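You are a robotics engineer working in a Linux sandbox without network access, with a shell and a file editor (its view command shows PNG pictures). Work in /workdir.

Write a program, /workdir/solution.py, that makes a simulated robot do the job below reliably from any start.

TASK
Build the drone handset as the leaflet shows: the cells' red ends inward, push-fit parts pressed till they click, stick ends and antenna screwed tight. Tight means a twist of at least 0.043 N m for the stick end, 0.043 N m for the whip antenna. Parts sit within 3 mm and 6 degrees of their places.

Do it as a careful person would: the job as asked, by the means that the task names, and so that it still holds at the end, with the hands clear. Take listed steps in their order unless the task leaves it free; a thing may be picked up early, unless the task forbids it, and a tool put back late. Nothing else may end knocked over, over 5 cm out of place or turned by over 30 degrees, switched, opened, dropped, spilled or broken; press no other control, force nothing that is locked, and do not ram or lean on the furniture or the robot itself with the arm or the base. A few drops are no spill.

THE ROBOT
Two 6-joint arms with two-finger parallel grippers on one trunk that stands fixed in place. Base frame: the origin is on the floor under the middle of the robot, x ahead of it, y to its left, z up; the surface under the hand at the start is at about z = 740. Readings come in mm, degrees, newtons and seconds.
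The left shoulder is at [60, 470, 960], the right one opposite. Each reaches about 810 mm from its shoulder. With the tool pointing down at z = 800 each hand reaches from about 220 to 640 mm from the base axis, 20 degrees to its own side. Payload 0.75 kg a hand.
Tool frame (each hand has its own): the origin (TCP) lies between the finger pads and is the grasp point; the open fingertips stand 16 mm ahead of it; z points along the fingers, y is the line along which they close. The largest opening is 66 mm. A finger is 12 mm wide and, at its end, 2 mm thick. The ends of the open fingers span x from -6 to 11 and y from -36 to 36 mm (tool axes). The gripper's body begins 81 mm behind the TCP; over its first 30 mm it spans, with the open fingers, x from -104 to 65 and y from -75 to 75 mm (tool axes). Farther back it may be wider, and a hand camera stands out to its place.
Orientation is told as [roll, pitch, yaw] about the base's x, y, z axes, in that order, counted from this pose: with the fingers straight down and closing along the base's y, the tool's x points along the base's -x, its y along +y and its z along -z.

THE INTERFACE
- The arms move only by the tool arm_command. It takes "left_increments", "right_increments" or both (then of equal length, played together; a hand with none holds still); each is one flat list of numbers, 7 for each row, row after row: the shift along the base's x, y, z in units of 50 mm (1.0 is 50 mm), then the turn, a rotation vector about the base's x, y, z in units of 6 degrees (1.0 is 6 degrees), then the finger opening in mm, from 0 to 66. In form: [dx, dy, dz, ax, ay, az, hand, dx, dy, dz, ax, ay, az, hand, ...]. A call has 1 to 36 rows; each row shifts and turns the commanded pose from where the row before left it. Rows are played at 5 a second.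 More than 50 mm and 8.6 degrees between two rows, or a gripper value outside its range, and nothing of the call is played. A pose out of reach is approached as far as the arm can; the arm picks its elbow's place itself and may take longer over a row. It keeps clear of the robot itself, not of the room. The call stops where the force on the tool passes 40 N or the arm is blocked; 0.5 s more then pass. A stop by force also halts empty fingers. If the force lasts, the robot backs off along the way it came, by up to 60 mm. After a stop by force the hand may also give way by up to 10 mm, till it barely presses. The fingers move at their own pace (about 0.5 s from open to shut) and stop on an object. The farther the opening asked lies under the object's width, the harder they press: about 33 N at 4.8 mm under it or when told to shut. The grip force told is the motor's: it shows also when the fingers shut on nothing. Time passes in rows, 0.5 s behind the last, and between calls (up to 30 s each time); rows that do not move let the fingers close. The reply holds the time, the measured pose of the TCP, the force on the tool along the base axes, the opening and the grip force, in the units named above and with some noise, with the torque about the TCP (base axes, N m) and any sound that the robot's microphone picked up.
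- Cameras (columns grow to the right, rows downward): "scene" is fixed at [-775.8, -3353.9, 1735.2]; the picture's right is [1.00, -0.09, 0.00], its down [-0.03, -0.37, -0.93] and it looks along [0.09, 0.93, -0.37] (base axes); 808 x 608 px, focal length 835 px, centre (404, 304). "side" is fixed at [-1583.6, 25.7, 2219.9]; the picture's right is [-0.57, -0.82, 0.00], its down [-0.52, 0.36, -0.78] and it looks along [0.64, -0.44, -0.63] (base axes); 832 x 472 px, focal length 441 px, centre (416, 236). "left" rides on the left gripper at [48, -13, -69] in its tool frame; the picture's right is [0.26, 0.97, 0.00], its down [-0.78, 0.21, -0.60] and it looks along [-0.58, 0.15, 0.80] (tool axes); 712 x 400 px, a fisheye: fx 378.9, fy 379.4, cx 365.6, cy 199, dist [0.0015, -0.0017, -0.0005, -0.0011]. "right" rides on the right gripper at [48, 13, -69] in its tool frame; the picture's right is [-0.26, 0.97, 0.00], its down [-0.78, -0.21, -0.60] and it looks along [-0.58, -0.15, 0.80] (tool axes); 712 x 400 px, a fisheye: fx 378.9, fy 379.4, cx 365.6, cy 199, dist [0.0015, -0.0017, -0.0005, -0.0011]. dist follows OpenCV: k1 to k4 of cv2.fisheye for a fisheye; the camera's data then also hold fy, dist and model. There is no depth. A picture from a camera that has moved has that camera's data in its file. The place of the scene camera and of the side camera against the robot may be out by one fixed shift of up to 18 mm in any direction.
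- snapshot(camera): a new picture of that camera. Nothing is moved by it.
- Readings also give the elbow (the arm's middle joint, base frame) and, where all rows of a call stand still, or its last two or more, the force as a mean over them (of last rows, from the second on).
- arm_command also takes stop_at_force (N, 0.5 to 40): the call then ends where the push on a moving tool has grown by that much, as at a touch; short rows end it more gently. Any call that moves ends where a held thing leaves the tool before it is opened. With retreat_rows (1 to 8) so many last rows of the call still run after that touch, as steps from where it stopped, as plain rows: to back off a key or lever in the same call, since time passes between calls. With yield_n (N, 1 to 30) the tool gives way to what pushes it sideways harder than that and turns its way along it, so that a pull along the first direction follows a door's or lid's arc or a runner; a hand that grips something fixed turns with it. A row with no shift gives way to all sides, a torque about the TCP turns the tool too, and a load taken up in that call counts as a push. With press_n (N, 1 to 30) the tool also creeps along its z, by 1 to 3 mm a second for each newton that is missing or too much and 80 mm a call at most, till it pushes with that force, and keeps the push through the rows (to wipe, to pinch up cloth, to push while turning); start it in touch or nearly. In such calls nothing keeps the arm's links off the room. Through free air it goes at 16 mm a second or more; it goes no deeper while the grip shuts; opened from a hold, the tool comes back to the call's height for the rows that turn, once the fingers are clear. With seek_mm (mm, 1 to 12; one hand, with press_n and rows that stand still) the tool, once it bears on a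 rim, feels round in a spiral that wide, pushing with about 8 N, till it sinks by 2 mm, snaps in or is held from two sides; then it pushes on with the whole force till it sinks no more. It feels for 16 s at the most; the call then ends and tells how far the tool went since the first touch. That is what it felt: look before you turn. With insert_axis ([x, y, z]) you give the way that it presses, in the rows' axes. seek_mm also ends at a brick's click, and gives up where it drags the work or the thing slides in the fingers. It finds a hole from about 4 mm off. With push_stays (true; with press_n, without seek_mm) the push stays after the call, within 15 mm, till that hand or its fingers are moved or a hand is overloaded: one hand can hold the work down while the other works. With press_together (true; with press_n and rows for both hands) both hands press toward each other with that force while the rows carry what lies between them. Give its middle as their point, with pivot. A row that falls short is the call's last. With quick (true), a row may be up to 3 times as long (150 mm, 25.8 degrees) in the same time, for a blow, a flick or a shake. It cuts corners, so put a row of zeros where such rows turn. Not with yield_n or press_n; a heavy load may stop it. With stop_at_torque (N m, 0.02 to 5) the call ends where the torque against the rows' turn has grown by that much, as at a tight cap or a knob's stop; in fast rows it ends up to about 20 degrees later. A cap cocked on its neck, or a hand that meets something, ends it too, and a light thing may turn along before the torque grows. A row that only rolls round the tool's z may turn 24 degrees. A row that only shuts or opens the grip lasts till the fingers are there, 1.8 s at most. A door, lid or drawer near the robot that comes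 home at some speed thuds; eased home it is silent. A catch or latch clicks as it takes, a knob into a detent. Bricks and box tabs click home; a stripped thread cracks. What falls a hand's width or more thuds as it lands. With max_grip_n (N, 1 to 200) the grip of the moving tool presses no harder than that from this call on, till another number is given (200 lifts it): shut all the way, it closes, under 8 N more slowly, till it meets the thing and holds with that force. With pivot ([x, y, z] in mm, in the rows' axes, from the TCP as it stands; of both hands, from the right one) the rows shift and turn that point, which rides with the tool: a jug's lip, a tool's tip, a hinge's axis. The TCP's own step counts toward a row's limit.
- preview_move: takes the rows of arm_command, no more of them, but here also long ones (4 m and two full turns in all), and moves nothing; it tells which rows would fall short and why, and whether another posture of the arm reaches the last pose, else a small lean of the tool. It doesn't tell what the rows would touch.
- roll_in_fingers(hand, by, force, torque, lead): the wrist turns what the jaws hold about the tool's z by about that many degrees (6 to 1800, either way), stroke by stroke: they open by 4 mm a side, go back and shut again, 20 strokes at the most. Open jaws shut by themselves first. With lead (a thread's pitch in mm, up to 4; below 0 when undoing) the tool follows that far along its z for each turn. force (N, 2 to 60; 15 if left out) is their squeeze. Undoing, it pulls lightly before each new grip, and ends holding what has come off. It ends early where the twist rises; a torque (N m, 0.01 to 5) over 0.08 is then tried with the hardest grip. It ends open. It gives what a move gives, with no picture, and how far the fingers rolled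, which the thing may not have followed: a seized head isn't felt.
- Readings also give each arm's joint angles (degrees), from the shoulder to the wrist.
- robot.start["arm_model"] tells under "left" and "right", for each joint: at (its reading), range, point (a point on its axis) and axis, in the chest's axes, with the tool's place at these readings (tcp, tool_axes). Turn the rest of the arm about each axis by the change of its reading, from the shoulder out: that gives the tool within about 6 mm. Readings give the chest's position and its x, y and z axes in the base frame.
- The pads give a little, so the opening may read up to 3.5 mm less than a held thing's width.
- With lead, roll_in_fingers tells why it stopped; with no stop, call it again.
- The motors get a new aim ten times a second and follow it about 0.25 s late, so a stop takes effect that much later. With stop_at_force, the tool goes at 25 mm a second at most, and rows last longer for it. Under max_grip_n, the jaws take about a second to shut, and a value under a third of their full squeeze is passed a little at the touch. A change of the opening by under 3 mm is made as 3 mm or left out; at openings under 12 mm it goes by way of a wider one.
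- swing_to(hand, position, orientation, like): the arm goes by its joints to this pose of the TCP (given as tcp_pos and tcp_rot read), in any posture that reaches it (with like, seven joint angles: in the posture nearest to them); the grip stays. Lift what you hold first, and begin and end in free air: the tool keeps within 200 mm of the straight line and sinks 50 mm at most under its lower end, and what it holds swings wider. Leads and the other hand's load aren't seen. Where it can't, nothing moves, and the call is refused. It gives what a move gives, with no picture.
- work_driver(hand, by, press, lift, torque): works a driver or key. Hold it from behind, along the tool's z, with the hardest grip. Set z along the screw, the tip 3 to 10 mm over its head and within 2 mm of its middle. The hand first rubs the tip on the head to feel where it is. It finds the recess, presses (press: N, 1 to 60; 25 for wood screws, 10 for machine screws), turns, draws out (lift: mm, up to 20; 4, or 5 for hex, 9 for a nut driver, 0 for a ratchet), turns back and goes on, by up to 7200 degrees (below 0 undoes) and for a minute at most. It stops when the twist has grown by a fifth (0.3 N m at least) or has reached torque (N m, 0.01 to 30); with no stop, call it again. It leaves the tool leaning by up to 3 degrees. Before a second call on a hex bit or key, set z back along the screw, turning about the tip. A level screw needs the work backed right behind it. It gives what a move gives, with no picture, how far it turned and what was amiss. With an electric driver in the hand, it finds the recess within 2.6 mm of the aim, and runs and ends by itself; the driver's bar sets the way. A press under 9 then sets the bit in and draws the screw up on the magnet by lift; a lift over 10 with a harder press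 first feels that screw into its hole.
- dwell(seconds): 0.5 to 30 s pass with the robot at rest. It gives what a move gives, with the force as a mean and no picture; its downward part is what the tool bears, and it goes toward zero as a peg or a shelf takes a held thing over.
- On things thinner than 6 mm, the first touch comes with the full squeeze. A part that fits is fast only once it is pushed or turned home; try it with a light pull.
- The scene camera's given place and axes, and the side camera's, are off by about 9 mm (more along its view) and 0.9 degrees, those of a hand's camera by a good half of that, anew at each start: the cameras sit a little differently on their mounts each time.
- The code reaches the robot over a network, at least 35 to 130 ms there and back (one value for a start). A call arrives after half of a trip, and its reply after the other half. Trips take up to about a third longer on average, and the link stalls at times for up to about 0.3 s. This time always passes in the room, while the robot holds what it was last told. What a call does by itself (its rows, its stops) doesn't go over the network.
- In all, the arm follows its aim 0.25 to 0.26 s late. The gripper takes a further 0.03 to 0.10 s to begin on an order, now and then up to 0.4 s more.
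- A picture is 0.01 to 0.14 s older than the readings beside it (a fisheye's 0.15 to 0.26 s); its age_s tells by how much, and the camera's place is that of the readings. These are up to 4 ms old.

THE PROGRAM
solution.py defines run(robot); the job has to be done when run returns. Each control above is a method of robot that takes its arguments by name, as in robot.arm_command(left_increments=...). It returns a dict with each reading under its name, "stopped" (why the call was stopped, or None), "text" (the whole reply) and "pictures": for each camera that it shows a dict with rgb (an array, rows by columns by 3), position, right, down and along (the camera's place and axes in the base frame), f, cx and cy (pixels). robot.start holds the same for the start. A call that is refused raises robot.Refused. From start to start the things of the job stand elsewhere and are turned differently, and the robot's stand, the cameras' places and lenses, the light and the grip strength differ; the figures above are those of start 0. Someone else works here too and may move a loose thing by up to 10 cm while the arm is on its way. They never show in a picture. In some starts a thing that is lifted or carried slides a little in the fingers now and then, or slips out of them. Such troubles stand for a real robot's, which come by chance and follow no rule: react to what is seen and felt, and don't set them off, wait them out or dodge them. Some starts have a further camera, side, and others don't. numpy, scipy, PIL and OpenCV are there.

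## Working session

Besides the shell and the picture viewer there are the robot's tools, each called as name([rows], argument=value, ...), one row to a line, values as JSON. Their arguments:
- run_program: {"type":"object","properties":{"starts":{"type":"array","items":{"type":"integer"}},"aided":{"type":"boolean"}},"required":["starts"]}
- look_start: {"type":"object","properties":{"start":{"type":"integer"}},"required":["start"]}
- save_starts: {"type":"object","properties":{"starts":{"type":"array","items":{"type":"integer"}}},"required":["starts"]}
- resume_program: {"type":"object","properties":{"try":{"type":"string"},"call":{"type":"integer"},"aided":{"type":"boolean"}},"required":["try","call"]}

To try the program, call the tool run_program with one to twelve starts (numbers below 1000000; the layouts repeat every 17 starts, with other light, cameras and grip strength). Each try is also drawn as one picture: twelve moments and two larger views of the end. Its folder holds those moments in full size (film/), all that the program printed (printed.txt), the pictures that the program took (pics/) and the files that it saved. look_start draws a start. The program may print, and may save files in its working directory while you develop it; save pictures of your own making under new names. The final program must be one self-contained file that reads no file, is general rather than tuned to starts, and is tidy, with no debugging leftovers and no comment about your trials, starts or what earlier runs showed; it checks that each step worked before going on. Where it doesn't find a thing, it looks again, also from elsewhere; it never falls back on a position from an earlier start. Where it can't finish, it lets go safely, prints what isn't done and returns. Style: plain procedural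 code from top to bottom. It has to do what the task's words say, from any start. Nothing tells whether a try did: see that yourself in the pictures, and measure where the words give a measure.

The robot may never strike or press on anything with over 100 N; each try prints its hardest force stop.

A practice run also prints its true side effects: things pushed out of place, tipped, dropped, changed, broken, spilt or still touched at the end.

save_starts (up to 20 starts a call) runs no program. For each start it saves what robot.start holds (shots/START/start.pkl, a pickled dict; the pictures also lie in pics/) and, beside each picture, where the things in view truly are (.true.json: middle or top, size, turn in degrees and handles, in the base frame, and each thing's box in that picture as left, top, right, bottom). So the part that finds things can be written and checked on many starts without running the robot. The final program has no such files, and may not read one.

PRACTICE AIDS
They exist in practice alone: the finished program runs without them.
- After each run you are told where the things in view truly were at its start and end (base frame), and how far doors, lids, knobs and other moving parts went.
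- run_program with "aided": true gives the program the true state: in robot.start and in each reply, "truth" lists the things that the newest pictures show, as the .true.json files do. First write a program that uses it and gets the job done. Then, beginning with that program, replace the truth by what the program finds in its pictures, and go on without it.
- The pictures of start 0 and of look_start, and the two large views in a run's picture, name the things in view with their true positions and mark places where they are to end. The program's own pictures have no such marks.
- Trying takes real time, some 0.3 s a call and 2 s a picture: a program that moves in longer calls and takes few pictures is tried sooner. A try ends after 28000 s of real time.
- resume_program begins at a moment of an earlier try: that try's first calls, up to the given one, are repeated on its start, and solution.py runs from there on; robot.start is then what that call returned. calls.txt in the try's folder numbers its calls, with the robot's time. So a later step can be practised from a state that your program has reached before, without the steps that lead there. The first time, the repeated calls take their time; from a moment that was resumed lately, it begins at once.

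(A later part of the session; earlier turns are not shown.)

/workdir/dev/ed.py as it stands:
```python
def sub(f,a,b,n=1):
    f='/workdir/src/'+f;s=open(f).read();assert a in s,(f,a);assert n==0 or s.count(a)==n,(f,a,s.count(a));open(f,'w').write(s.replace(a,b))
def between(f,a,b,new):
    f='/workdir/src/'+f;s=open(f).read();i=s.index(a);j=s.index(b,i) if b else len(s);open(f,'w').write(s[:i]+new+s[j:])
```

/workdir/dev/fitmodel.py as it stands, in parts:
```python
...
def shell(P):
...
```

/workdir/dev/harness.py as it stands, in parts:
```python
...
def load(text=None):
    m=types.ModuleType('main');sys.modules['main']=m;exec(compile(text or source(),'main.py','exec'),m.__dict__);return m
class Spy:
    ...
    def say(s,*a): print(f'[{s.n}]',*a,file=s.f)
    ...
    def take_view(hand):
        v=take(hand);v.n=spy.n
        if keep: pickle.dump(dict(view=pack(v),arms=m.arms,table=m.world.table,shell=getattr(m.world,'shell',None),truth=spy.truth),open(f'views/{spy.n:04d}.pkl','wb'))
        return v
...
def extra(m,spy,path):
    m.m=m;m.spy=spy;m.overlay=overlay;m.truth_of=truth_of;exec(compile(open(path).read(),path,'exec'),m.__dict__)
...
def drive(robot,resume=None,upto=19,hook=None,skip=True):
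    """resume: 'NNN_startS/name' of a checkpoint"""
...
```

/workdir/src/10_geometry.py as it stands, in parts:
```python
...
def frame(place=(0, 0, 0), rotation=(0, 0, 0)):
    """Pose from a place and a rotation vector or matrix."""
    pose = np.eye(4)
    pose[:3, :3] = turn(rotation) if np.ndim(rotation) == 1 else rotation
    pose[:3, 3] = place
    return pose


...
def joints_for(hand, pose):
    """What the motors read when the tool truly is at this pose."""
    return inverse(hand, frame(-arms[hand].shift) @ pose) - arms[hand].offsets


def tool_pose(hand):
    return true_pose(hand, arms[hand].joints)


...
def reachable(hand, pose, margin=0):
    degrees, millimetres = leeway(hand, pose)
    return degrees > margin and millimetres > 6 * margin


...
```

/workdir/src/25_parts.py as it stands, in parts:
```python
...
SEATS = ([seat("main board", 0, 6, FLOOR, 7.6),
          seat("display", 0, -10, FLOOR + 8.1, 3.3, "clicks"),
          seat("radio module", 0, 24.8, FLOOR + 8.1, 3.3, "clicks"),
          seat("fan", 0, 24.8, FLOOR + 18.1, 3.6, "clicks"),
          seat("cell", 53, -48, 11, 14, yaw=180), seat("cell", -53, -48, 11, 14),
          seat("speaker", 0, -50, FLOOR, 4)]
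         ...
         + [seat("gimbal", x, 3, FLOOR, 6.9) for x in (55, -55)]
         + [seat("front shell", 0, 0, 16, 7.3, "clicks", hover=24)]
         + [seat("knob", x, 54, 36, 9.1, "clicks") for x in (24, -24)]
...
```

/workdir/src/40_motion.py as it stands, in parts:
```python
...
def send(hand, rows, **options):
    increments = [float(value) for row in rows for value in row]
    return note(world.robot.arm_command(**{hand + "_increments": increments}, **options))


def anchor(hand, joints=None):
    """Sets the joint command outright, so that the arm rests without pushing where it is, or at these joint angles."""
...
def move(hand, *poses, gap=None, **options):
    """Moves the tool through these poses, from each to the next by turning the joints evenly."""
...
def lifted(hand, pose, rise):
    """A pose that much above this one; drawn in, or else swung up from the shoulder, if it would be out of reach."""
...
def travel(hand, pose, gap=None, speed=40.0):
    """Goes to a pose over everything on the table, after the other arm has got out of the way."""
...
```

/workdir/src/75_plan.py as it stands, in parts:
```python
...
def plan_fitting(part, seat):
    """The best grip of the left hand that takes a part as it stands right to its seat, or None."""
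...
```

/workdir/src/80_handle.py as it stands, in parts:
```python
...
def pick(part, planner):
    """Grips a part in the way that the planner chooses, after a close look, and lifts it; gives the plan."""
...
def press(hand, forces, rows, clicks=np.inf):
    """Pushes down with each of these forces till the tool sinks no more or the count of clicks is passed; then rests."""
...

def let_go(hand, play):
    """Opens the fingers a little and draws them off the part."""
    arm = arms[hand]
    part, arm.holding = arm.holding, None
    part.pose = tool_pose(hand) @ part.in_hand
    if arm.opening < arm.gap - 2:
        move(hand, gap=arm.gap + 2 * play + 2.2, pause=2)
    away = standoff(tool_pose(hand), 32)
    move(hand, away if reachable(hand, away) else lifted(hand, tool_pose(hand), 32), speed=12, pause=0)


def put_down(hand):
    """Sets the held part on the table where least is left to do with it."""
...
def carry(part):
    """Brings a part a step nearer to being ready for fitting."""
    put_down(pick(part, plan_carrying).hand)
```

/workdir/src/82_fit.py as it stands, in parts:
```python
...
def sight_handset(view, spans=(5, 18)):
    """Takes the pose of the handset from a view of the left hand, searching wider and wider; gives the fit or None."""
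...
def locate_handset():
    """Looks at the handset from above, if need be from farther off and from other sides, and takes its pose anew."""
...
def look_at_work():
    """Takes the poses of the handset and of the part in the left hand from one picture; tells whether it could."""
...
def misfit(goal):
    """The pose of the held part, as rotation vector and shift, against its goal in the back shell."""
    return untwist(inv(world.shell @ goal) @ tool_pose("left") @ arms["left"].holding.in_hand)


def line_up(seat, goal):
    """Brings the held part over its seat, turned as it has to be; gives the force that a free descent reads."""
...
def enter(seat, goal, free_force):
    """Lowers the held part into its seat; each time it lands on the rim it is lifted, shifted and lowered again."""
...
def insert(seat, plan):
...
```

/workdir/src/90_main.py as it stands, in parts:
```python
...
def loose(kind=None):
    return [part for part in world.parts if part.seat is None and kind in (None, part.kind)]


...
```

View /workdir/runs/040_start3/film.png

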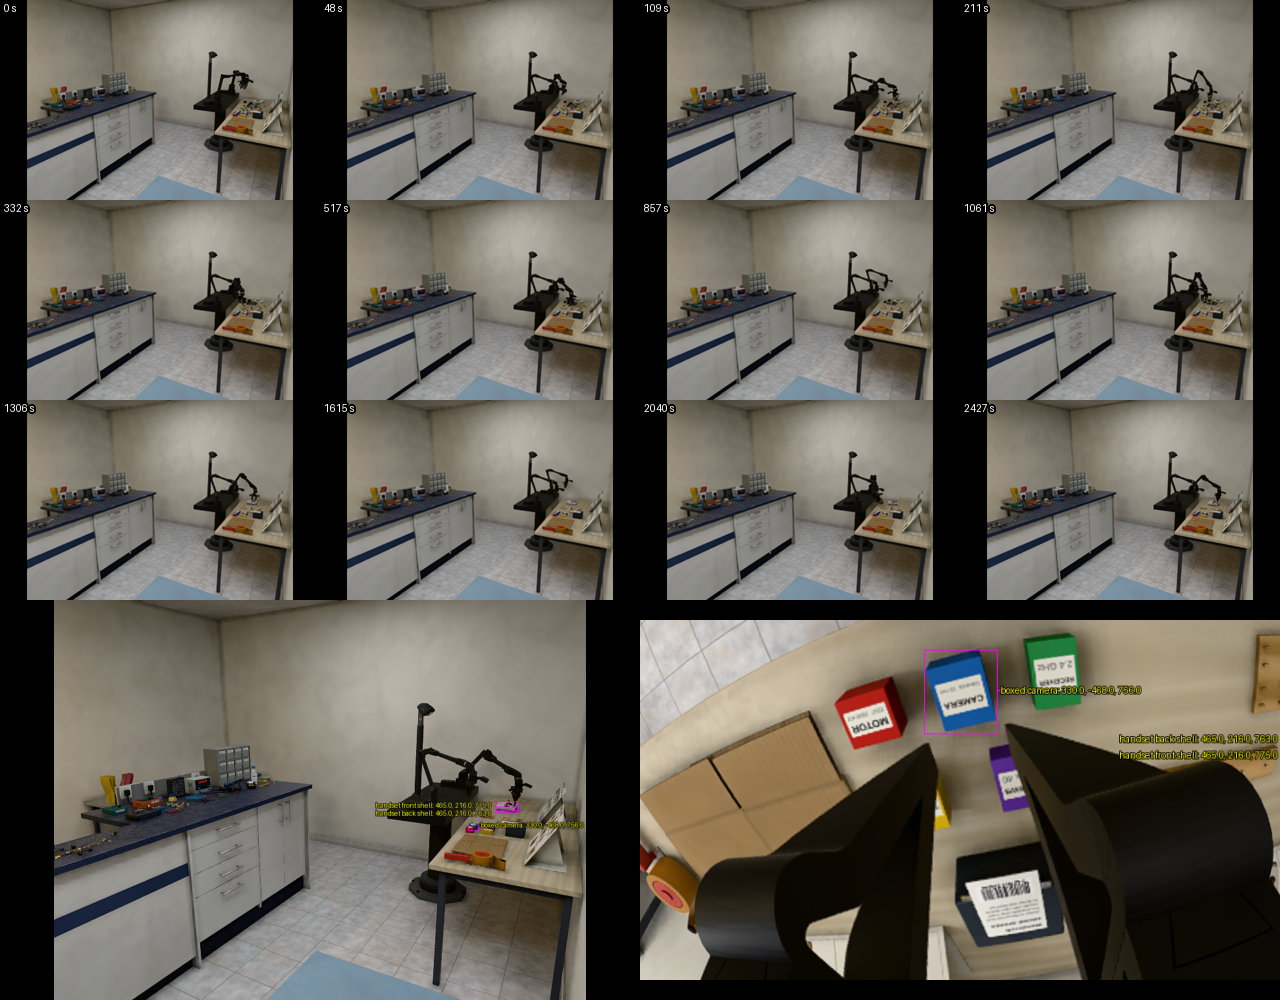

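```bash
cd /workdir && ls; ls runs | tr '\n' ' '; ls runs/040_start3/pics | head -3; ls runs/040_start3/pics | wc -l; cat mont; cat tr; cat ts; df -h . | tail -1
```

```text
dev
go
mont
pics
runs
shots
solution.py
src
start0
tr
ts
up.py
v
002_start1 003_start0 004_start5 005_start5 006_start0 006_start3 006_start5 006_start8 007_start3 007_start5 008_start3 008_start7 009_start3 009_start7 010_start7 011_start7 012_start0 012_start1 012_start2 012_start3 012_start4 012_start7 013_start7 014_start7 015_start7 016_start7 017_start7 018_start7 019_start7 020_start7 021_start7 022_start7 023_start1 023_start16 023_start2 023_start5 023_start7 023_start8 024_start7 025_start7 026_start7 027_start2 027_start7 028_start7 029_start7 030_start7 031_start7 032_start7 033_start7 034_start7 035_start7 036_start7 037_start7 038_start7 039_start7 040_start0 040_start1 040_start2 040_start3 040_start4 040_start5 000_left.json
000_left.png
000_right.json
592
#!/usr/bin/env python3
# mont RUN cols scale n n n ...  (crop around the middle with C=1)
import sys,glob,cv2,numpy as np,os
run,cols,sc=sys.argv[1],int(sys.argv[2]),float(sys.argv[3]);ims=[]
for n in sys.argv[4:]:
    r=run
    if ':' in n: r,n=n.split(':')
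    im=cv2.imread(sorted(glob.glob(f'/workdir/runs/{r}*/dbg/{int(n):04d}_*'))[0])
    if os.environ.get('C'):
        w,h=map(int,os.environ['C'].split('x'));lab=im[:28,:w].copy();y=min(800-h,500-h//2);im=im[y:y+h,690-w//2:690+w//2].copy();im[:28]=lab
    ims.append(cv2.resize(im,None,fx=sc,fy=sc,interpolation=cv2.INTER_AREA))
while len(ims)%cols: ims.append(ims[0]*0)
cv2.imwrite('/tmp/m.jpg',np.vstack([np.hstack(ims[k:k+cols]) for k in range(0,len(ims),cols)]),[1,90])
#!/bin/bash
# usage: tr RUN [from] [to]
f=$(ls -d /workdir/runs/$1* | head -1)/trace.txt
awk -v a=${2:-0} -v b=${3:-99999} '{n=$1; gsub(/[\[\]]/,"",n); if (n+0>=a && n+0<=b) print}' $f | sed -e 's/ arm_//' -e 's/stops so far: [0-9]*, the hardest at [0-9]* N//' -e 's/, /,/g' -e 's/  */ /g' | cut -c1-${W:-230}
#!/bin/bash
# summary of a trace
W=400 ./tr "$@" | grep -E "#|CHECK|click|crack|thud|stopped|roll" | grep -vE "# (enter|hover) |CHECKPOINT (held|done)" | sed -E -e "s/ [lr] [0-9]+ .* t [0-9.]+ / >> /" -e 's/\[ /[/g' -e 's/(\.) / /g' -e 's/-0 /0 /g' | cut -c1-${C:-170}
/dev/vda        252G   12G   71G  14% /
```

```bash
cd /workdir && ls -la pics v | head -40; ls /tmp/*.png /tmp/*.jpg 2>/dev/null | head -50; python3 - <<'E'
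import json
d=json.load(open('/workdir/shots/3/pics/000_left.true.json')) if __import__('os').path.exists('/workdir/shots/3/pics/000_left.true.json') else None
print(d if d is None else [ (t) for t in (d if isinstance(d,list) else d.get('things',d)) if 'shell' in str(t.get('name'))])
E
```

```text
pics:
total 8
drwxr-xr-x 2 agent agent 4096 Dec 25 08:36 .
drwxr-xr-x 9 agent agent 4096 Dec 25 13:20 ..

v:
total 25820
drwxr-xr-x 2 agent agent    4096 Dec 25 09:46 .
drwxr-xr-x 9 agent agent    4096 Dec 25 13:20 ..
-rw-r--r-- 1 agent agent 1309096 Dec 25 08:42 005_left.png
-rw-r--r-- 1 agent agent 1329014 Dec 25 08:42 009_left.png
-rw-r--r-- 1 agent agent 1346984 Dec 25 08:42 011_left.png
-rw-r--r-- 1 agent agent 1146226 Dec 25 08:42 014_left.png
-rw-r--r-- 1 agent agent 1089954 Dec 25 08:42 016_left.png
-rw-r--r-- 1 agent agent  187280 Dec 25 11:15 a.jpg
-rw-r--r-- 1 agent agent 1215702 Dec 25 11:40 a.png
-rw-r--r-- 1 agent agent    1639 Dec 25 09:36 a.txt
-rw-r--r-- 1 agent agent 2449023 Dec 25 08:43 all0a.png
-rw-r--r-- 1 agent agent 2444458 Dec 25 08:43 all0b.png
-rw-r--r-- 1 agent agent 2538394 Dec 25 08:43 all1a.png
-rw-r--r-- 1 agent agent 2589946 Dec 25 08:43 all1b.png
-rw-r--r-- 1 agent agent 2445292 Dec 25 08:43 all2a.png
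-rw-r--r-- 1 agent agent 1762069 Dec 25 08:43 all2b.png
-rw-r--r-- 1 agent agent   42543 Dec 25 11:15 b.png
-rw-r--r-- 1 agent agent    2648 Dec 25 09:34 b.txt
-rw-r--r-- 1 agent agent 1542824 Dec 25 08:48 m0.png
-rw-r--r-- 1 agent agent 1498070 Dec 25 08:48 m1.png
-rw-r--r-- 1 agent agent 1462144 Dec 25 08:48 m2.png
/tmp/m.jpg
/tmp/p.png
[]
```

```bash
cd /workdir && ls v | tr '\n' ' '; echo; ls runs/002_start1/pics | head -40 | tr '\n' ' '; python3 - <<'E'
import pickle,glob,sys
sys.path.insert(0,'dev')
from harness import *
m=load()
for s in (0,1,2,3,4):
    last=None
    for f in sorted(glob.glob(f'runs/040_start{s}/views/*.pkl'))[::-1]:
        d=pickle.load(open(f,'rb'))
        T=[t for t in d['truth'] if 'front shell' in t['name']]
        if T: print(s,f[-8:],{k:v for k,v in T[0].items() if k not in('box',)});break
E
```

```text
005_left.png 009_left.png 011_left.png 014_left.png 016_left.png a.jpg a.png a.txt all0a.png all0b.png all1a.png all1b.png all2a.png all2b.png b.png b.txt m0.png m1.png m2.png 
000_left.json 000_left.png 000_right.json 000_right.png 000_scene.json 000_scene.png 000_side.json 000_side.png 0 1783.pkl {'name': 'handset front shell', 'centre': [465.0, 143.0, 775.0], 'size': [184.0, 140.0, 31.0], 'yaw': -94.0, 'tilt': 0, 'foot_top_z': [759.0, 790.0]}
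1 1476.pkl {'name': 'handset front shell', 'centre': [486.0, 244.0, 777.0], 'size': [184.0, 140.0, 31.0], 'yaw': -90.0, 'tilt': 2, 'foot_top_z': [758.0, 797.0]}
2 1614.pkl {'name': 'handset front shell', 'centre': [482.0, 318.0, 775.0], 'size': [184.0, 140.0, 31.0], 'yaw': -95.0, 'tilt': 0, 'foot_top_z': [759.0, 790.0]}
3 1416.pkl {'name': 'handset front shell', 'centre': [465.0, 216.0, 775.0], 'size': [184.0, 140.0, 31.0], 'yaw': -91.0, 'tilt': 1, 'foot_top_z': [758.0, 791.0]}
4 1728.pkl {'name': 'handset front shell', 'centre': [430.0, 243.0, 775.0], 'size': [184.0, 140.0, 31.0], 'yaw': -70.0, 'tilt': 0, 'foot_top_z': [759.0, 790.0]}
```

View /workdir/v/009_left.png

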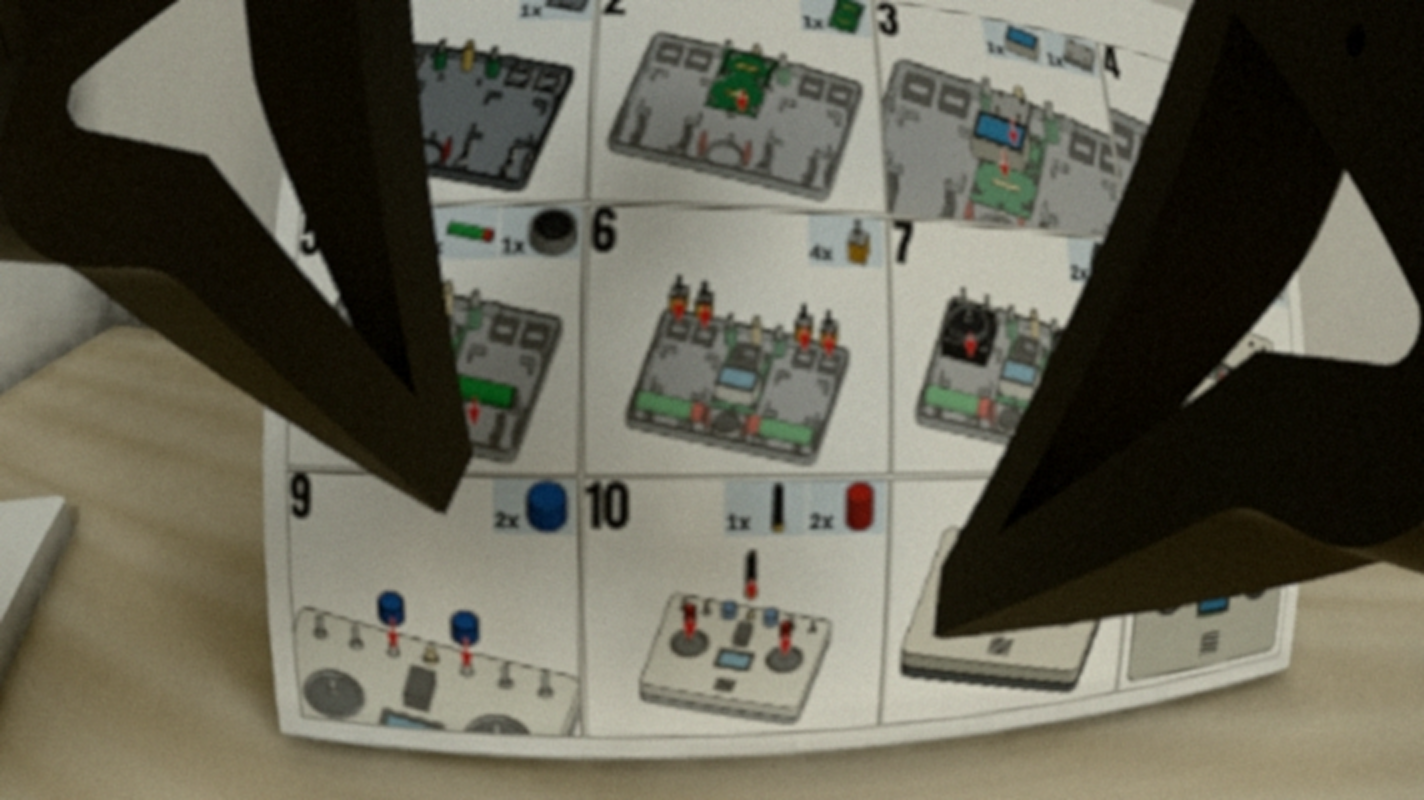

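```bash
cd /workdir && cat v/a.txt | head -30; grep -h "snap\|click" runs/040_start2/trace.txt | sed -E 's/ +/ /g' | cut -c1-60,150-260 | tail -8
```

```text
gimbal 5 (398.0, 409.0, 763.0) scan 0.15 -9.0 [0.58, 0.02, 0.01, 0.01, 0.01]
gimbal 5 (327.0, 201.0, 763.0) scan 0.71 90.0 [0.49, 0.55, 0.71, 0.61, 0.5]
gimbal 3 (425.0, 231.0, 763.0) scan 0.7 198.0 [0.49, 0.55, 0.72, 0.62, 0.54]
gimbal 3 (329.0, 276.0, 763.0) scan 0.71 189.0 [0.5, 0.53, 0.76, 0.65, 0.53]
w=45.7(0.11) h=24.9(0.22) r=20.6(0.05) h1=30.8(0.19) r1=18.6(0.05) h2=37.7(0.33) r3=3.6(0.08) h3=37.9(0.26) r4=1.74(0.09) h4=46.7(0.36)
rms [0.44, 0.62, 0.58, 0.47, 0.4, 0.44, 0.61, 0.54, 0.44, 0.43, 0.45, 0.65, 0.58, 0.46, 0.39, 0.45]
frac [0.61, 0.55, 0.6, 0.69, 0.67, 0.58, 0.55, 0.6, 0.69, 0.67, 0.57, 0.54, 0.58, 0.75, 0.67, 0.57]
z [738.5, 736.8, 737.4, 736.4, 737.0, 736.6, 737.6, 738.5, 737.5, 737.8, 737.8, 737.6, 737.9, 737.6, 737.8, 737.7]
antenna 5 (493, -224, 786) scan 0.53 96 [0.33, 0.3, 0.31, 0.18, 0.35]
r=6.35(0.40) h=10.1(0.75) r1=3.18(0.24) h1=69(1.46) r2=3.02(0.24) h2=71.9(1.10) r3=2.63(0.81)
rms [0.53, 0.72, 0.53, 0.63]
frac [0.48, 0.17, 0.53, 0.5]
z [736.6, 736.6, 736.7, 736.7]
front 5 (605, 435, 765) scan 0.74 0 [0.61, 0.58, 0.61, 0.52]
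front 3 (521, 451, 765) scan 0.81 80 [0.61, 0.63, 0.7, 0.63, 0.62]
w=184(0.35) d=140(0.27) r=8.37(0.39) h=21.3(0.41) ly=23.9(0.14) lw=14.5(0.20) ld=24.1(0.24) lh=33.1(0.45) wy=-9.98(0.09) ww=40.1(0.19) wd=28.2(0.16) ay=56.8(0.19) ar=4.83(0.11) gx=54.8(0.11) gy=2.96(0.08) gr=20.9(0.06) s1=73.8(0.19) s2=48.9(0.15) sy=51.8(0.14) sr=4.24(0.06) kx=23.9(0.13) ky=53.8(0.16) kr=3.64(0.09)
rms [0.37, 0.38, 0.35, 0.43, 0.29, 0.35, 0.29, 0.34, 0.32]
frac [0.71, 0.66, 0.75, 0.66, 0.7, 0.7, 0.78, 0.75, 0.76]
z [739.1, 738.9, 739.0, 738.3, 738.6, 739.4, 739.3, 739.2, 738.4]
[192] arm_ l 6 {'press_n': 19, 'insert_axis': [0.0, 0.0, -1.d: snap
[232] arm_ l 6 {'press_n': 19, 'insert_axis': [0.0, 0.0, -1.rd: snap
[272] arm_ l 6 {'press_n': 19, 'insert_axis': [0.0, 0.0, -1.rd: snap
[427] arm_ l 6 {'press_n': 13, 'insert_axis': [0.0, 0.0, -1.rd: snap
[468] arm_ l 6 {'press_n': 13, 'insert_axis': [0.0, 0.0, -1.d: snap
[507] arm_ l 6 {'press_n': 13, 'insert_axis': [0.0, 0.0, -1.rd: snap
[548] arm_ l 6 {'press_n': 13, 'insert_axis': [0.0, 0.0, -1.heard: snap
```

```bash
cd /workdir && cat > dev/front1.py <<'E'
def state(tag):
    take_view('left');t=[t for t in spy.truth if 'front shell' in t['name']]
    spy.say('# state',tag,world.clicks,t and (t[0]['centre'],t[0]['foot_top_z'],t[0]['tilt']))
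def test():
    state('after')
    for x,y in ((0,0),(0,40),(-70,-40),(70,-40),(70,35),(-70,35),(0,-60)):
        z=19+20+15
        if (x,y)==(0,0): y=24;z=19+31.6+15
        if (x,y)==(0,40): x=20;y=10
        pose=world.shell@frame((x,y,z+4),TOOL_DOWN)@frame(rotation=90*Z)
        if not reachable('left',pose) or abs(joints_for('left',pose)[5])>120: pose=pose@frame(rotation=180*Z)
        travel('left',pose,0)
        press('left',(10,20,30,30),8)
        move('left',lifted('left',tool_pose('left'),40),gap=OPEN)
        state((x,y))
E
cat > solution.py <<'E'
import sys;sys.path.insert(0,'/workdir/dev')
from harness import *
def run(robot):
    drive(robot,'025_start7/shell',[13])
    m=sys.modules['main'];extra(m,m.world.robot,'/workdir/dev/front1.py');m.test()
E
grep -h "CHECKPOINT shell" runs/025_start7/trace.txt
```

```text
[126] CHECKPOINT shell
```

resume_program(try="025_start7", call=126, aided=true)

```text
start 7: the program ran to its end; ended at 349 s after 97 calls; force stops 4, the hardest at 40 N; side effects: none; picture: runs/041_start7/film.png
truly, at the start (base frame, mm): main board middle [394.0, 436.0, 746.0], turned -144.0 degrees; round speaker middle [273.0, -37.0, 745.0], turned 30.0 degrees; round cell middle [320.0, 149.0, 749.0], turned -119.0 degrees; stick gimbal middle [317.0, 53.0, 763.0], turned -159.0 degrees; round cell middle [403.0, -203.0, 749.0], turned -37.0 degrees; stick gimbal middle [346.0, 259.0, 763.0], turned 135.0 degrees; radio module middle [325.0, -197.0, 747.0], turned 167.0 degrees; cooling fan middle [363.0, -24.0, 744.0], turned -95.0 degrees; display middle [435.0, -285.0, 750.0], turned 35.0 degrees; stick end middle [655.0, 151.0, 746.0], turned -162.0 degrees; trim knob middle [745.0, -260.0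, 747.0], turned 111.0 degrees; stick end middle [622.0, -61.0, 746.0], turned 104.0 degrees; trim knob middle [324.0, -46.0, 747.0], turned 142.0 degrees; toggle switch middle [316.0, -290.0, 747.0], turned -22.0 degrees; toggle switch middle [551.0, -131.0, 749.0], turned 137.0 degrees; toggle switch middle [543.0, -161.0, 749.0], turned -180.0 degrees
truly, at the end (base frame, mm): main board middle [394.0, 436.0, 746.0], turned -144.0 degrees; round speaker middle [273.0, -37.0, 745.0], turned 30.0 degrees; round cell middle [320.0, 149.0, 749.0], turned -119.0 degrees; stick gimbal middle [317.0, 53.0, 763.0], turned -159.0 degrees; round cell middle [403.0, -203.0, 749.0], turned -37.0 degrees; stick gimbal middle [330.0, 312.0, 763.0], turned 151.0 degrees; radio module middle [325.0, -197.0, 747.0], turned 167.0 degrees; cooling fan middle [363.0, -24.0, 744.0], turned -95.0 degrees; display middle [435.0, -285.0, 750.0], turned 35.0 degrees; stick end middle [655.0, 151.0, 746.0], turned -162.0 degrees; trim knob middle [324.0, -46.0, 747.0], turned 142.0 degrees; toggle switch middle [316.0, -290.0, 747.0], turned -22.0 degrees; toggle switch middle [652.0, -235.0, 747.0], turned 153.0 degrees; handset front shell middle [455.0, 221.0, 774.0], turned -107.0 degrees; whip antenna middle [495.0, -284.0, 786.0], turned -90.0 degrees; handset back shell middle [455.0, 221.0, 763.0], turned -107.0 degrees
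{'swing_to': 4, 'arm_command': 47, 'snapshot': 11} calls 158 sim 243.2 real 65 fitted 1
```

```bash
cd /workdir && W=175 ./tr 041 145 300 | grep -E "#|press_n|stop|heard" | sed -e "s/'insert_axis': \[0.0,0.0,-1.0\]//" | cut -c1-190
```

```text
[145] # enter [ 0. -0.1 -0. -1.1 -0.9 8. ] 0.7 -1.3 0
[146] # enter [ 0. -0.2 0.1 -0.9 -0.9 7.2] -0.1 0.4 0
[147] # enter [ 0. -0.2 0.1 -1. -0.9 7. ] -0.3 1.1 0
[148] # enter [ 0.1 -0.3 0.1 -1. -0.7 6.4] -0.9 2.6 0
[149] # work front shell 0.74 [0.4 0.3 0.1 0. 0.1 0.1] TRUE 
[150] # enter [-0.3 -0.5 -0.1 -2. -1.2 3.2] -4.1 -0.2 1
[151] l 6 {'press_n': 6,} [454.2,149.1,794.9] [-4.1,-1.2,0.2] F [-4.09,2.4,7.77] g 15.3 30.2 t 235.2 
[151] # pressed 6 0 1.23
[152] l 6 {'press_n': 13,} [454.4,148.8,794.5] [-4.1,-1.2,0.1] F [-6.21,4.09,13.81] g 15.3 29.9 t 236.9 
[152] # pressed 13 0 0.4
[153] l 6 {'press_n': 19,} [454.6,148.9,793.5] [-4.2,-1.2,0.2] F [-4.03,2.93,19.0] g 15.3 29.8 t 238.7 heard: snap
[153] # pressed 19 1 1.02
[154] # home 1 [-0.1 -0.6 -0.1 -1.2 -0.5 1.3]
[158] # handset 5 0.77 561.97 [ 0. -0.1 -0.1 -1.2 -0.4 1.5]
[158] # done front shell 0.78 [ 0. -0. 0. 0. 0. 0.] TRUE 430 155 758 -90 0
[159] # state after 1 ([430.0,155.0,774.0],[758.0,789.0],0)
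[161] l 8 {'press_n': 10,} [451.5,148.8,805.0] [-4.4,-1.4,0.0] F [0.51,0.62,10.96] g 0.0 23.1 t 247.4 
[161] # pressed 10 -inf 6.73
[162] l 8 {'press_n': 10,} [451.5,148.8,805.0] [-4.4,-1.4,0.0] F [0.35,0.78,12.78] g 0.0 23.7 t 249.6 
[162] # pressed 10 -inf 0.0
[163] l 8 {'press_n': 20,} [451.7,148.7,804.8] [-4.5,-1.6,0.0] F [-1.74,2.5,20.37] g 0.0 23.2 t 251.8 
[163] # pressed 20 -inf 0.24
[164] l 8 {'press_n': 30,} [452.1,148.6,804.5] [-4.6,-1.7,-0.1] F [-6.58,6.7,31.18] g 0.0 23.6 t 253.9 
[164] # pressed 30 -inf 0.33
[165] l 8 {'press_n': 30,} [452.3,148.5,804.5] [-4.6,-1.8,-0.1] F [-8.66,8.32,32.8] g 0.0 23.1 t 256.1 
[165] # pressed 30 -inf 0.01
[168] # state (0,24) 1 ([431.0,155.0,774.0],[758.0,789.0],0)
[170] l 8 {'press_n': 10,} [438.7,128.7,791.8] [-4.3,-0.9,-0.3] F [-0.75,1.61,10.57] g 0.0 23.8 t 262.1 
[170] # pressed 10 -inf 7.91
[171] l 8 {'press_n': 10,} [438.7,128.7,791.9] [-4.3,-0.9,-0.3] F [-2.22,2.94,12.9] g 0.0 23.2 t 264.3 
[171] # pressed 10 -inf -0.1
[172] l 8 {'press_n': 20,} [439.0,128.6,791.6] [-4.3,-1.0,-0.3] F [-3.55,3.84,20.52] g 0.0 23.3 t 266.4 
[172] # pressed 20 -inf 0.3
[173] l 8 {'press_n': 30,} [439.5,128.6,791.4] [-4.4,-1.1,-0.2] F [-7.95,7.9,31.17] g 0.0 22.9 t 268.6 
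[173] # pressed 30 -inf 0.23
[174] l 8 {'press_n': 30,} [439.6,128.5,791.5] [-4.5,-1.2,-0.2] F [-6.82,6.93,32.73] g 0.0 23.6 t 270.7 
[174] # pressed 30 -inf -0.07
[177] # state (20,10) 1 ([429.0,175.0,774.0],[758.0,789.0],0)
[179] l 8 {'press_n': 10,} [386.6,218.2,792.1] [-3.9,-1.6,0.3] F [-0.8,-0.52,11.42] g 0.0 21.6 t 277.1 
[179] # pressed 10 -inf 7.2
[180] l 8 {'press_n': 10,} [386.7,218.2,792.0] [-3.9,-1.7,0.3] F [-1.05,-0.55,12.79] g 0.0 21.4 t 279.3 
[180] # pressed 10 -inf 0.11
[181] l 8 {'press_n': 20,} [386.9,218.2,791.8] [-4.0,-1.7,0.3] F [-4.3,2.11,21.5] g 0.0 22.0 t 281.4 
[181] # pressed 20 -inf 0.22
[182] l 8 {'press_n': 30,} [387.2,218.0,791.6] [-4.1,-1.8,0.3] F [-8.23,5.64,32.71] g 0.0 22.0 t 283.6 
[182] # pressed 30 -inf 0.23
[183] l 8 {'press_n': 30,} [387.4,217.9,791.6] [-4.1,-1.8,0.3] F [-8.87,5.92,33.04] g 0.0 21.8 t 285.8 
[183] # pressed 30 -inf 0.0
[186] # state (-70,-40) 1 ([429.0,175.0,774.0],[758.0,789.0],0)
[188] l 8 {'press_n': 10,} [384.1,77.9,791.7] [-4.4,-0.2,-0.6] F [-6.34,7.63,9.91] g 0.0 21.6 t 292.2 
[188] # pressed 10 -inf 5.7
[189] l 8 {'press_n': 10,} [384.2,77.9,791.7] [-4.4,-0.2,-0.5] F [-8.01,9.61,12.33] g 0.0 21.5 t 294.4 
[189] # pressed 10 -inf 0.0
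[190] l 8 {'press_n': 20,} [384.8,71.7,789.8] [-5.3,-0.7,-0.6] F [-6.97,7.38,18.97] g 0.0 21.7 t 296.5 
[190] # pressed 20 -inf 2.14
[191] l 8 {'press_n': 30,} [381.1,69.4,758.3] [-5.0,-0.5,-0.8] F [-7.74,6.23,23.8] g 0.0 21.8 t 298.7 
[191] # pressed 30 -inf 31.35
[192] l 8 {'press_n': 30,} [382.6,72.8,755.9] [-4.7,-0.2,-0.5] F [-6.84,6.96,21.2] g 0.0 21.7 t 300.6 stopped in row 7 (left hand): the force on t
[192] # pressed 30 -inf 2.31
[193] l 8 {'press_n': 30,} [382.7,72.7,755.9] [-4.7,-0.2,-0.5] F [-7.32,9.22,16.58] g 0.0 21.7 t 302.3 stopped in row 6 (left hand): the force on 
[193] # pressed 30 -inf 0.0
[196] # state (70,-40) 1 ([456.0,200.0,774.0],[758.0,789.0],0)
[198] l 8 {'press_n': 10,} [461.8,77.5,770.0] [-4.4,-0.6,-0.2] F [-2.11,1.8,2.83] g 0.0 21.6 t 308.7 
[198] # pressed 10 -inf 29.41
[199] l 8 {'press_n': 10,} [459.9,72.4,755.5] [-5.0,-1.0,-0.6] F [-1.53,0.34,7.27] g 0.0 21.8 t 310.9 
[199] # pressed 10 -inf 14.65
[200] l 8 {'press_n': 10,} [459.9,72.4,755.5] [-5.0,-1.0,-0.6] F [-3.98,2.57,12.61] g 0.0 21.5 t 313.0 
[200] # pressed 10 -inf 0.0
[201] l 8 {'press_n': 20,} [460.1,72.3,755.3] [-5.0,-1.0,-0.6] F [-9.41,7.89,20.44] g 0.0 21.9 t 315.2 
[201] # pressed 20 -inf 0.2
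[202] l 8 {'press_n': 30,} [460.3,69.2,756.5] [-5.4,-1.5,-0.9] F [-14.77,12.75,26.86] g 0.0 0.0 t 316.8 stopped in row 6 (left hand): the force on
[202] # pressed 30 -inf -1.08
[203] l 8 {'press_n': 30,} [460.2,68.4,756.2] [-5.5,-1.6,-0.9] F [-4.21,3.27,15.21] g 2.4 1.5 t 318.8 stopped in row 8 (left hand): the force on t
[203] # pressed 30 -inf 0.33
[206] # state (70,35) 1 ([454.0,221.0,774.0],[758.0,789.0],0)
[208] l 8 {'press_n': 10,} [462.8,219.4,804.7] [-4.0,-1.8,0.3] F [-1.02,0.47,12.5] g 0.0 23.5 t 325.5 
[208] # pressed 10 -inf 0.1
[209] l 8 {'press_n': 20,} [463.0,219.4,804.4] [-4.0,-1.9,0.3] F [-4.44,2.5,20.88] g 0.0 23.4 t 327.7 
[209] # pressed 20 -inf 0.31
[210] l 8 {'press_n': 30,} [463.4,219.4,804.0] [-4.1,-2.0,0.3] F [-10.04,6.1,31.5] g 0.0 23.9 t 329.8 
[210] # pressed 30 -inf 0.43
[211] l 8 {'press_n': 30,} [463.5,219.3,804.0] [-4.2,-2.1,0.3] F [-8.69,5.2,33.11] g 0.0 23.1 t 332.0 
[211] # pressed 30 -inf 0.03
[214] # state (-70,35) 1 ([454.0,221.0,774.0],[758.0,789.0],0)
[216] l 8 {'press_n': 10,} [364.8,149.7,791.7] [-3.9,-0.6,0.2] F [-1.93,2.63,11.21] g 0.0 23.2 t 338.4 
[216] # pressed 10 -inf 6.8
[217] l 8 {'press_n': 10,} [364.9,149.7,791.7] [-3.9,-0.7,0.2] F [-1.95,2.82,12.27] g 0.0 23.1 t 340.6 
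[217] # pressed 10 -inf 0.0
[218] l 8 {'press_n': 20,} [364.1,145.8,790.7] [-4.5,-1.0,0.1] F [-5.21,4.19,20.17] g 0.0 23.2 t 342.8 
[218] # pressed 20 -inf 1.15
[219] l 8 {'press_n': 30,} [364.4,143.2,789.8] [-5.0,-1.3,0.0] F [-10.09,8.13,31.88] g 0.0 23.2 t 344.9 
[219] # pressed 30 -inf 1.03
[220] l 8 {'press_n': 30,} [364.8,142.5,789.8] [-5.1,-1.5,0.0] F [-9.82,8.36,33.8] g 0.0 23.4 t 347.1 
[220] # pressed 30 -inf 0.03
[223] # state (0,-60) 1 ([455.0,221.0,774.0],[758.0,789.0],0)
```

```bash
cd /workdir && W=120 ./tr 040_start3 684 760 | grep -E "# (enter|hover|handset)" | cut -c1-75 | paste - - | cut -c1-150; ls runs/040_start3/dbg | grep -E "^07[0-9]" | tr '\n' ' '; C=1100x700 ./mont 040_start3 2 0.6 759 802
```

```text
[686] # hover [ 0.3 0. -0.1 -0.7 0.5 -1.2]	[689] # enter [-0.1 0.2 -0.3 -0.2 -0.3 10.3] 3.0 -0.1 0
[690] # enter [ 0. 0. -0.3 -0.1 0.9 7.6] 0.3 2.7 0	[692] # enter [-0.7 -0.3 -0.3 -0.6 -0.2 6.1] -1.2 0.5 1
[693] # enter [-0.7 -0.3 -0.3 -0.4 -0.4 5.7] -1.6 2.5 1	[695] # enter [-0.6 -1.4 -0.2 -0.3 1. 6.1] -1.2 2.0 2
[696] # enter [-0.7 -1.4 -0.1 -0.4 0.7 5.5] -1.8 5.3 2	[698] # enter [-1. -1.9 -0.1 -0.1 0.7 5.6] -1.7 3.0 3
[700] # enter [-1. -2. -0.1 -0. 0.7 5.6] -1.7 3.8 4	[702] # enter [-1.2 -1.9 -0.2 -0.1 0.7 5.6] -1.7 2.8 5
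[704] # enter [-1.2 -2. -0.1 0. 0.9 5.6] -1.7 5.7 6	[706] # enter [-1.2 -1.9 -0.2 -0.1 0.8 5.5] -1.8 5.3 7
[708] # enter [-1.5 -1.9 -0.3 -0.1 -0.6 5.7] -1.6 2.2 8	[710] # enter [-1.3 -1.9 -0.1 -0.1 0.8 5.7] -1.6 5.5 9
[712] # enter [-1.3 -1.8 -0.1 -0.1 0.2 5.7] -1.6 4.7 10	[714] # enter [-1.3 -1.8 -0.1 -0.1 0.2 5.7] -1.6 2.8 11
[716] # enter [-1.4 -1.8 -0.1 -0.3 0.2 5.7] -1.6 3.5 12	[718] # enter [-1.5 -1.9 -0. -0.2 -0.2 5.8] -1.5 4.1 13
[720] # enter [-1.4 -1.8 -0.1 -0.2 -0.1 5.8] -1.5 3.1 14	[722] # enter [-1.5 -1.8 -0.1 -0.2 -0.3 5.7] -1.6 4.0 15
[726] # hover [-0. 0. -0. 0.8 0. 0.1]	[729] # enter [ 0. -0. 0. -0.6 -0.6 9. ] 1.7 3.5 0
[731] # enter [ 0.1 -0.4 0.2 0.2 -1.4 8. ] 0.7 1.1 1	[732] # enter [ 0.1 -0.4 0.1 0.1 -1.5 7.8] 0.5 3.2 1
[734] # enter [ 0.3 -0.7 0.1 0.2 -0.6 8. ] 0.7 3.7 2	[736] # enter [ 0.3 -0.9 -0. 0.2 -0.5 7.6] 0.3 4.2 3
[738] # enter [ 0.2 -1. -0. 0.2 -0.8 7.5] 0.2 3.6 4	[740] # enter [ 0.3 -1.1 -0. 0.5 -0.5 7.6] 0.3 3.8 5
[742] # enter [ 0.4 -1.1 -0.1 0.5 -0.3 7.3] 0.0 4.3 6	[744] # enter [ 0.2 -1. -0. 0.3 -0.5 7.4] 0.1 3.9 7
[746] # enter [ 0.3 -1.1 0.1 0.3 0.1 7.1] -0.2 6.4 8	[748] # enter [ 0.3 -0.9 0.1 0. 0. 7.3] 0.0 3.0 9
[750] # enter [ 0.2 -1.3 -0.4 0.1 -0. 7.5] 0.2 3.9 10	[752] # enter [ 0.1 -1.2 -0.1 0.4 0.1 7.4] 0.1 5.5 11
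[754] # enter [ 0.1 -1.1 -0.1 -0.1 -0. 7.6] 0.3 2.2 12	[756] # enter [ 0.2 -1.4 -0.1 0.1 0.4 7.7] 0.4 5.9 13
[758] # enter [ 0.1 -1.1 -0.1 -0.1 0.1 7. ] -0.3 3.3 14	[760] # enter [ 0.1 -1.5 -0.1 -0.3 0.1 7.2] -0.1 2.4 15
0701_work.jpg 0703_work.jpg 0705_work.jpg 0707_work.jpg 0709_work.jpg 0711_work.jpg 0713_work.jpg 0715_work.jpg 0717_work.jpg 0719_work.jpg 0721_work.jpg 0724_work.jpg 0726_work.jpg 0730_work.jpg 0733_work.jpg 0735_work.jpg 0737_work.jpg 0739_work.jpg 0741_work.jpg 0743_work.jpg 0745_work.jpg 0747_work.jpg 0749_work.jpg 0751_work.jpg 0753_work.jpg 0755_work.jpg 0757_work.jpg 0759_work.jpg 0777_close.jpg 0782_hand.jpg 0784_work.jpg 0786_work.jpg 
```

View /tmp/m.jpg

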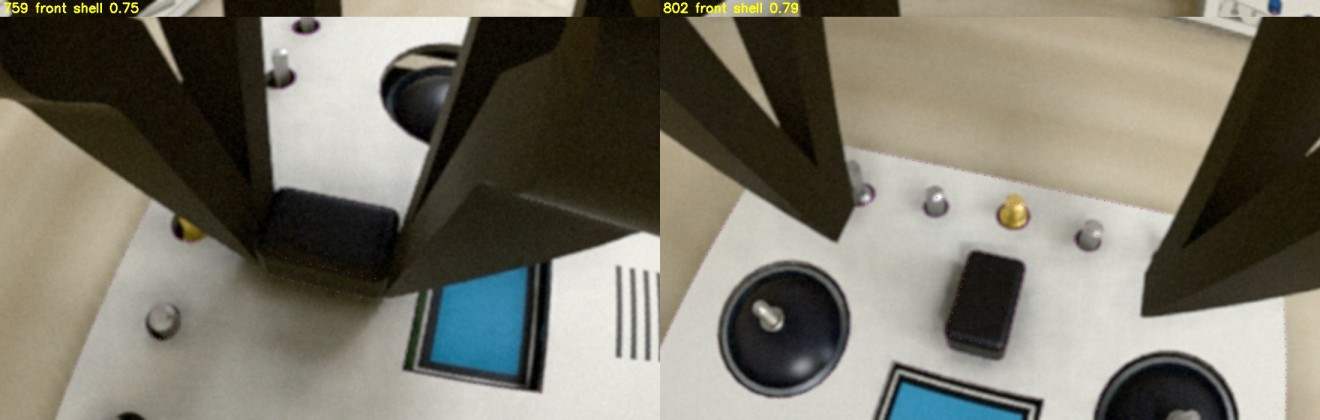

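```bash
cd /workdir && python3 - <<'E'
import sys;sys.path.insert(0,'dev')
from ed import *
sub('25_parts.py','seat("front shell", 0, 0, 16, 7.3, "clicks", hover=24)','seat("front shell", 0, 0, 18.1, 9.5, "clicks", hover=22)')
sub('80_handle.py','def let_go(','''def sway(hand, force, reach, degrees):
    """Pushes down lightly while the tool goes to and fro in all level directions and about its axis."""
    phase = np.linspace(0, 2 * np.pi, 34)
    path = np.c_[reach / 50 * np.sin(np.outer(phase, (2, 3))), np.zeros((len(phase), 3)), degrees / 6 * np.sin(4 * phase)]
    send(hand, [[*step, arms[hand].opening] for step in np.diff(path, axis=0)], press_n=force, insert_axis=[0.0, 0.0, -1.0])
    anchor(hand)


def let_go(''')
E
cat > dev/front2.py <<'E'
def state(tag):
    look_at_work();t=[t for t in spy.truth if 'front shell' in t['name']];b=[t for t in spy.truth if 'back shell' in t['name']]
    spy.say('# state',tag,world.clicks,np.round(misfit(SEATS[13].pose),1),t and (t[0]['centre'],t[0]['foot_top_z'],t[0]['tilt'],t[0]['yaw']),b and (b[0]['centre'],b[0]['yaw']))
def test():
    seat=SEATS[13];part=loose('front shell')[0]
    if not plan_fitting(part,seat): carry(part)
    plan=plan_fitting(part,seat)
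    travel("left", world.shell @ plan.goal @ frame(seat.hover * Z + 5 * Z) @ plan.grip, OPEN);sight_handset(take_view("left"))
    plan=pick(part,lambda part: plan_fitting(part, seat))
    for k,(yaw,force,reach,deg) in enumerate(((.8,3,4,2),(-.8,3,4,2),(1.2,3,4,2),(-1.2,3,4,2),(.8,3,2.5,2),(-.8,3,2.5,2),(1.2,6,4,2),(-1.2,6,4,2),(0,3,4,2))):
        goal=plan.goal@frame(54*Y,yaw*Z)@frame(-54*Y)
        ok=enter(seat,goal,line_up(seat,goal))
        press('left',(3,),4);state(f'entered {ok} {yaw}')
        for _ in range(2):
            sway('left',force,reach,deg);state(f'swayed {force} {reach} {deg}')
        if k==8: break
        move('left',lifted('left',tool_pose('left'),55),speed=8)
        put_down('left');locate_handset()
        plan=plan_fitting(part,seat)
        travel("left", world.shell @ plan.goal @ frame(seat.hover * Z + 5 * Z) @ plan.grip, OPEN);sight_handset(take_view("left"))
        plan=pick(part,lambda part: plan_fitting(part, seat))
    c=world.clicks;press('left',(6,13,19,23,27,30),6,c);state('pressed')
E
cat > solution.py <<'E'
import sys;sys.path.insert(0,'/workdir/dev')
from harness import *
def run(robot):
    drive(robot,'025_start7/shell',[4,5,11,12])
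    m=sys.modules['main'];extra(m,m.world.robot,'/workdir/dev/front2.py');m.test()
E
```

```text
(no output)
```

resume_program(try="025_start7", call=126, aided=true)

```text
start 7: the program crashed; ended at 983 s after 457 calls; force stops 0; side effects: none; picture: runs/042_start7/film.png
truly, at the start (base frame, mm): main board middle [394.0, 436.0, 746.0], turned -144.0 degrees; round speaker middle [273.0, -37.0, 745.0], turned 30.0 degrees; round cell middle [320.0, 149.0, 749.0], turned -119.0 degrees; stick gimbal middle [317.0, 53.0, 763.0], turned -159.0 degrees; round cell middle [403.0, -203.0, 749.0], turned -37.0 degrees; stick gimbal middle [346.0, 259.0, 763.0], turned 135.0 degrees; radio module middle [325.0, -197.0, 747.0], turned 167.0 degrees; cooling fan middle [363.0, -24.0, 744.0], turned -95.0 degrees; display middle [435.0, -285.0, 750.0], turned 35.0 degrees; stick end middle [655.0, 151.0, 746.0], turned -162.0 degrees; trim knob middle [745.0, -260.0, 747.0], turned 111.0 degrees; stick end middle [622.0, -61.0, 746.0], turned 104.0 degrees; trim knob middle [324.0, -46.0, 747.0], turned 142.0 degrees; toggle switch middle [316.0, -290.0, 747.0], turned -22.0 degrees; toggle switch middle [551.0, -131.0, 749.0], turned 137.0 degrees; toggle switch middle [543.0, -161.0, 749.0], turned -180.0 degrees
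truly, at the end (base frame, mm): main board middle [394.0, 436.0, 746.0], turned -144.0 degrees; round speaker middle [273.0, -37.0, 745.0], turned 30.0 degrees; round cell middle [409.0, 85.0, 760.0], turned 88.0 degrees; stick gimbal middle [464.0, 190.0, 769.0], turned -92.0 degrees; round cell middle [414.0, 190.0, 760.0], turned -92.0 degrees; stick gimbal middle [460.0, 80.0, 769.0], turned 177.0 degrees; radio module middle [325.0, -197.0, 747.0], turned 167.0 degrees; cooling fan middle [363.0, -24.0, 744.0], turned -95.0 degrees; display middle [435.0, -285.0, 750.0], turned 35.0 degrees; stick end middle [655.0, 151.0, 746.0], turned -162.0 degrees; stick end middle [622.0, -61.0, 746.0], turned 104.0 degrees; trim knob middle [324.0, -46.0, 747.0], turned 142.0 degrees; toggle switch middle [316.0, -290.0, 747.0], turned -22.0 degrees; toggle switch middle [551.0, -131.0, 749.0], turned 137.0 degrees; toggle switch middle [543.0, -161.0, 749.0], turned -180.0 degrees; toggle switch middle [652.0, -235.0, 747.0], turned 153.0 degrees
Trying again: the cell is not where it was
{'swing_to': 8, 'arm_command': 169, 'snapshot': 47} calls 262 sim 415.8 real 251 fitted 4
Traceback (most recent call last):
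  File "solution.py", line 5, in run
    m=sys.modules['main'];extra(m,m.world.robot,'/workdir/dev/front2.py');m.test()
                                                                          ~~~~~~^^
  File "/workdir/dev/front2.py", line 12, in test
    ok=enter(seat,goal,line_up(seat,goal))
                       ~~~~~~~^^^^^^^^^^^
  File "main.py", line 1649, in line_up
  File "main.py", line 790, in travel
main.Trouble: the arm was stopped on its way
```

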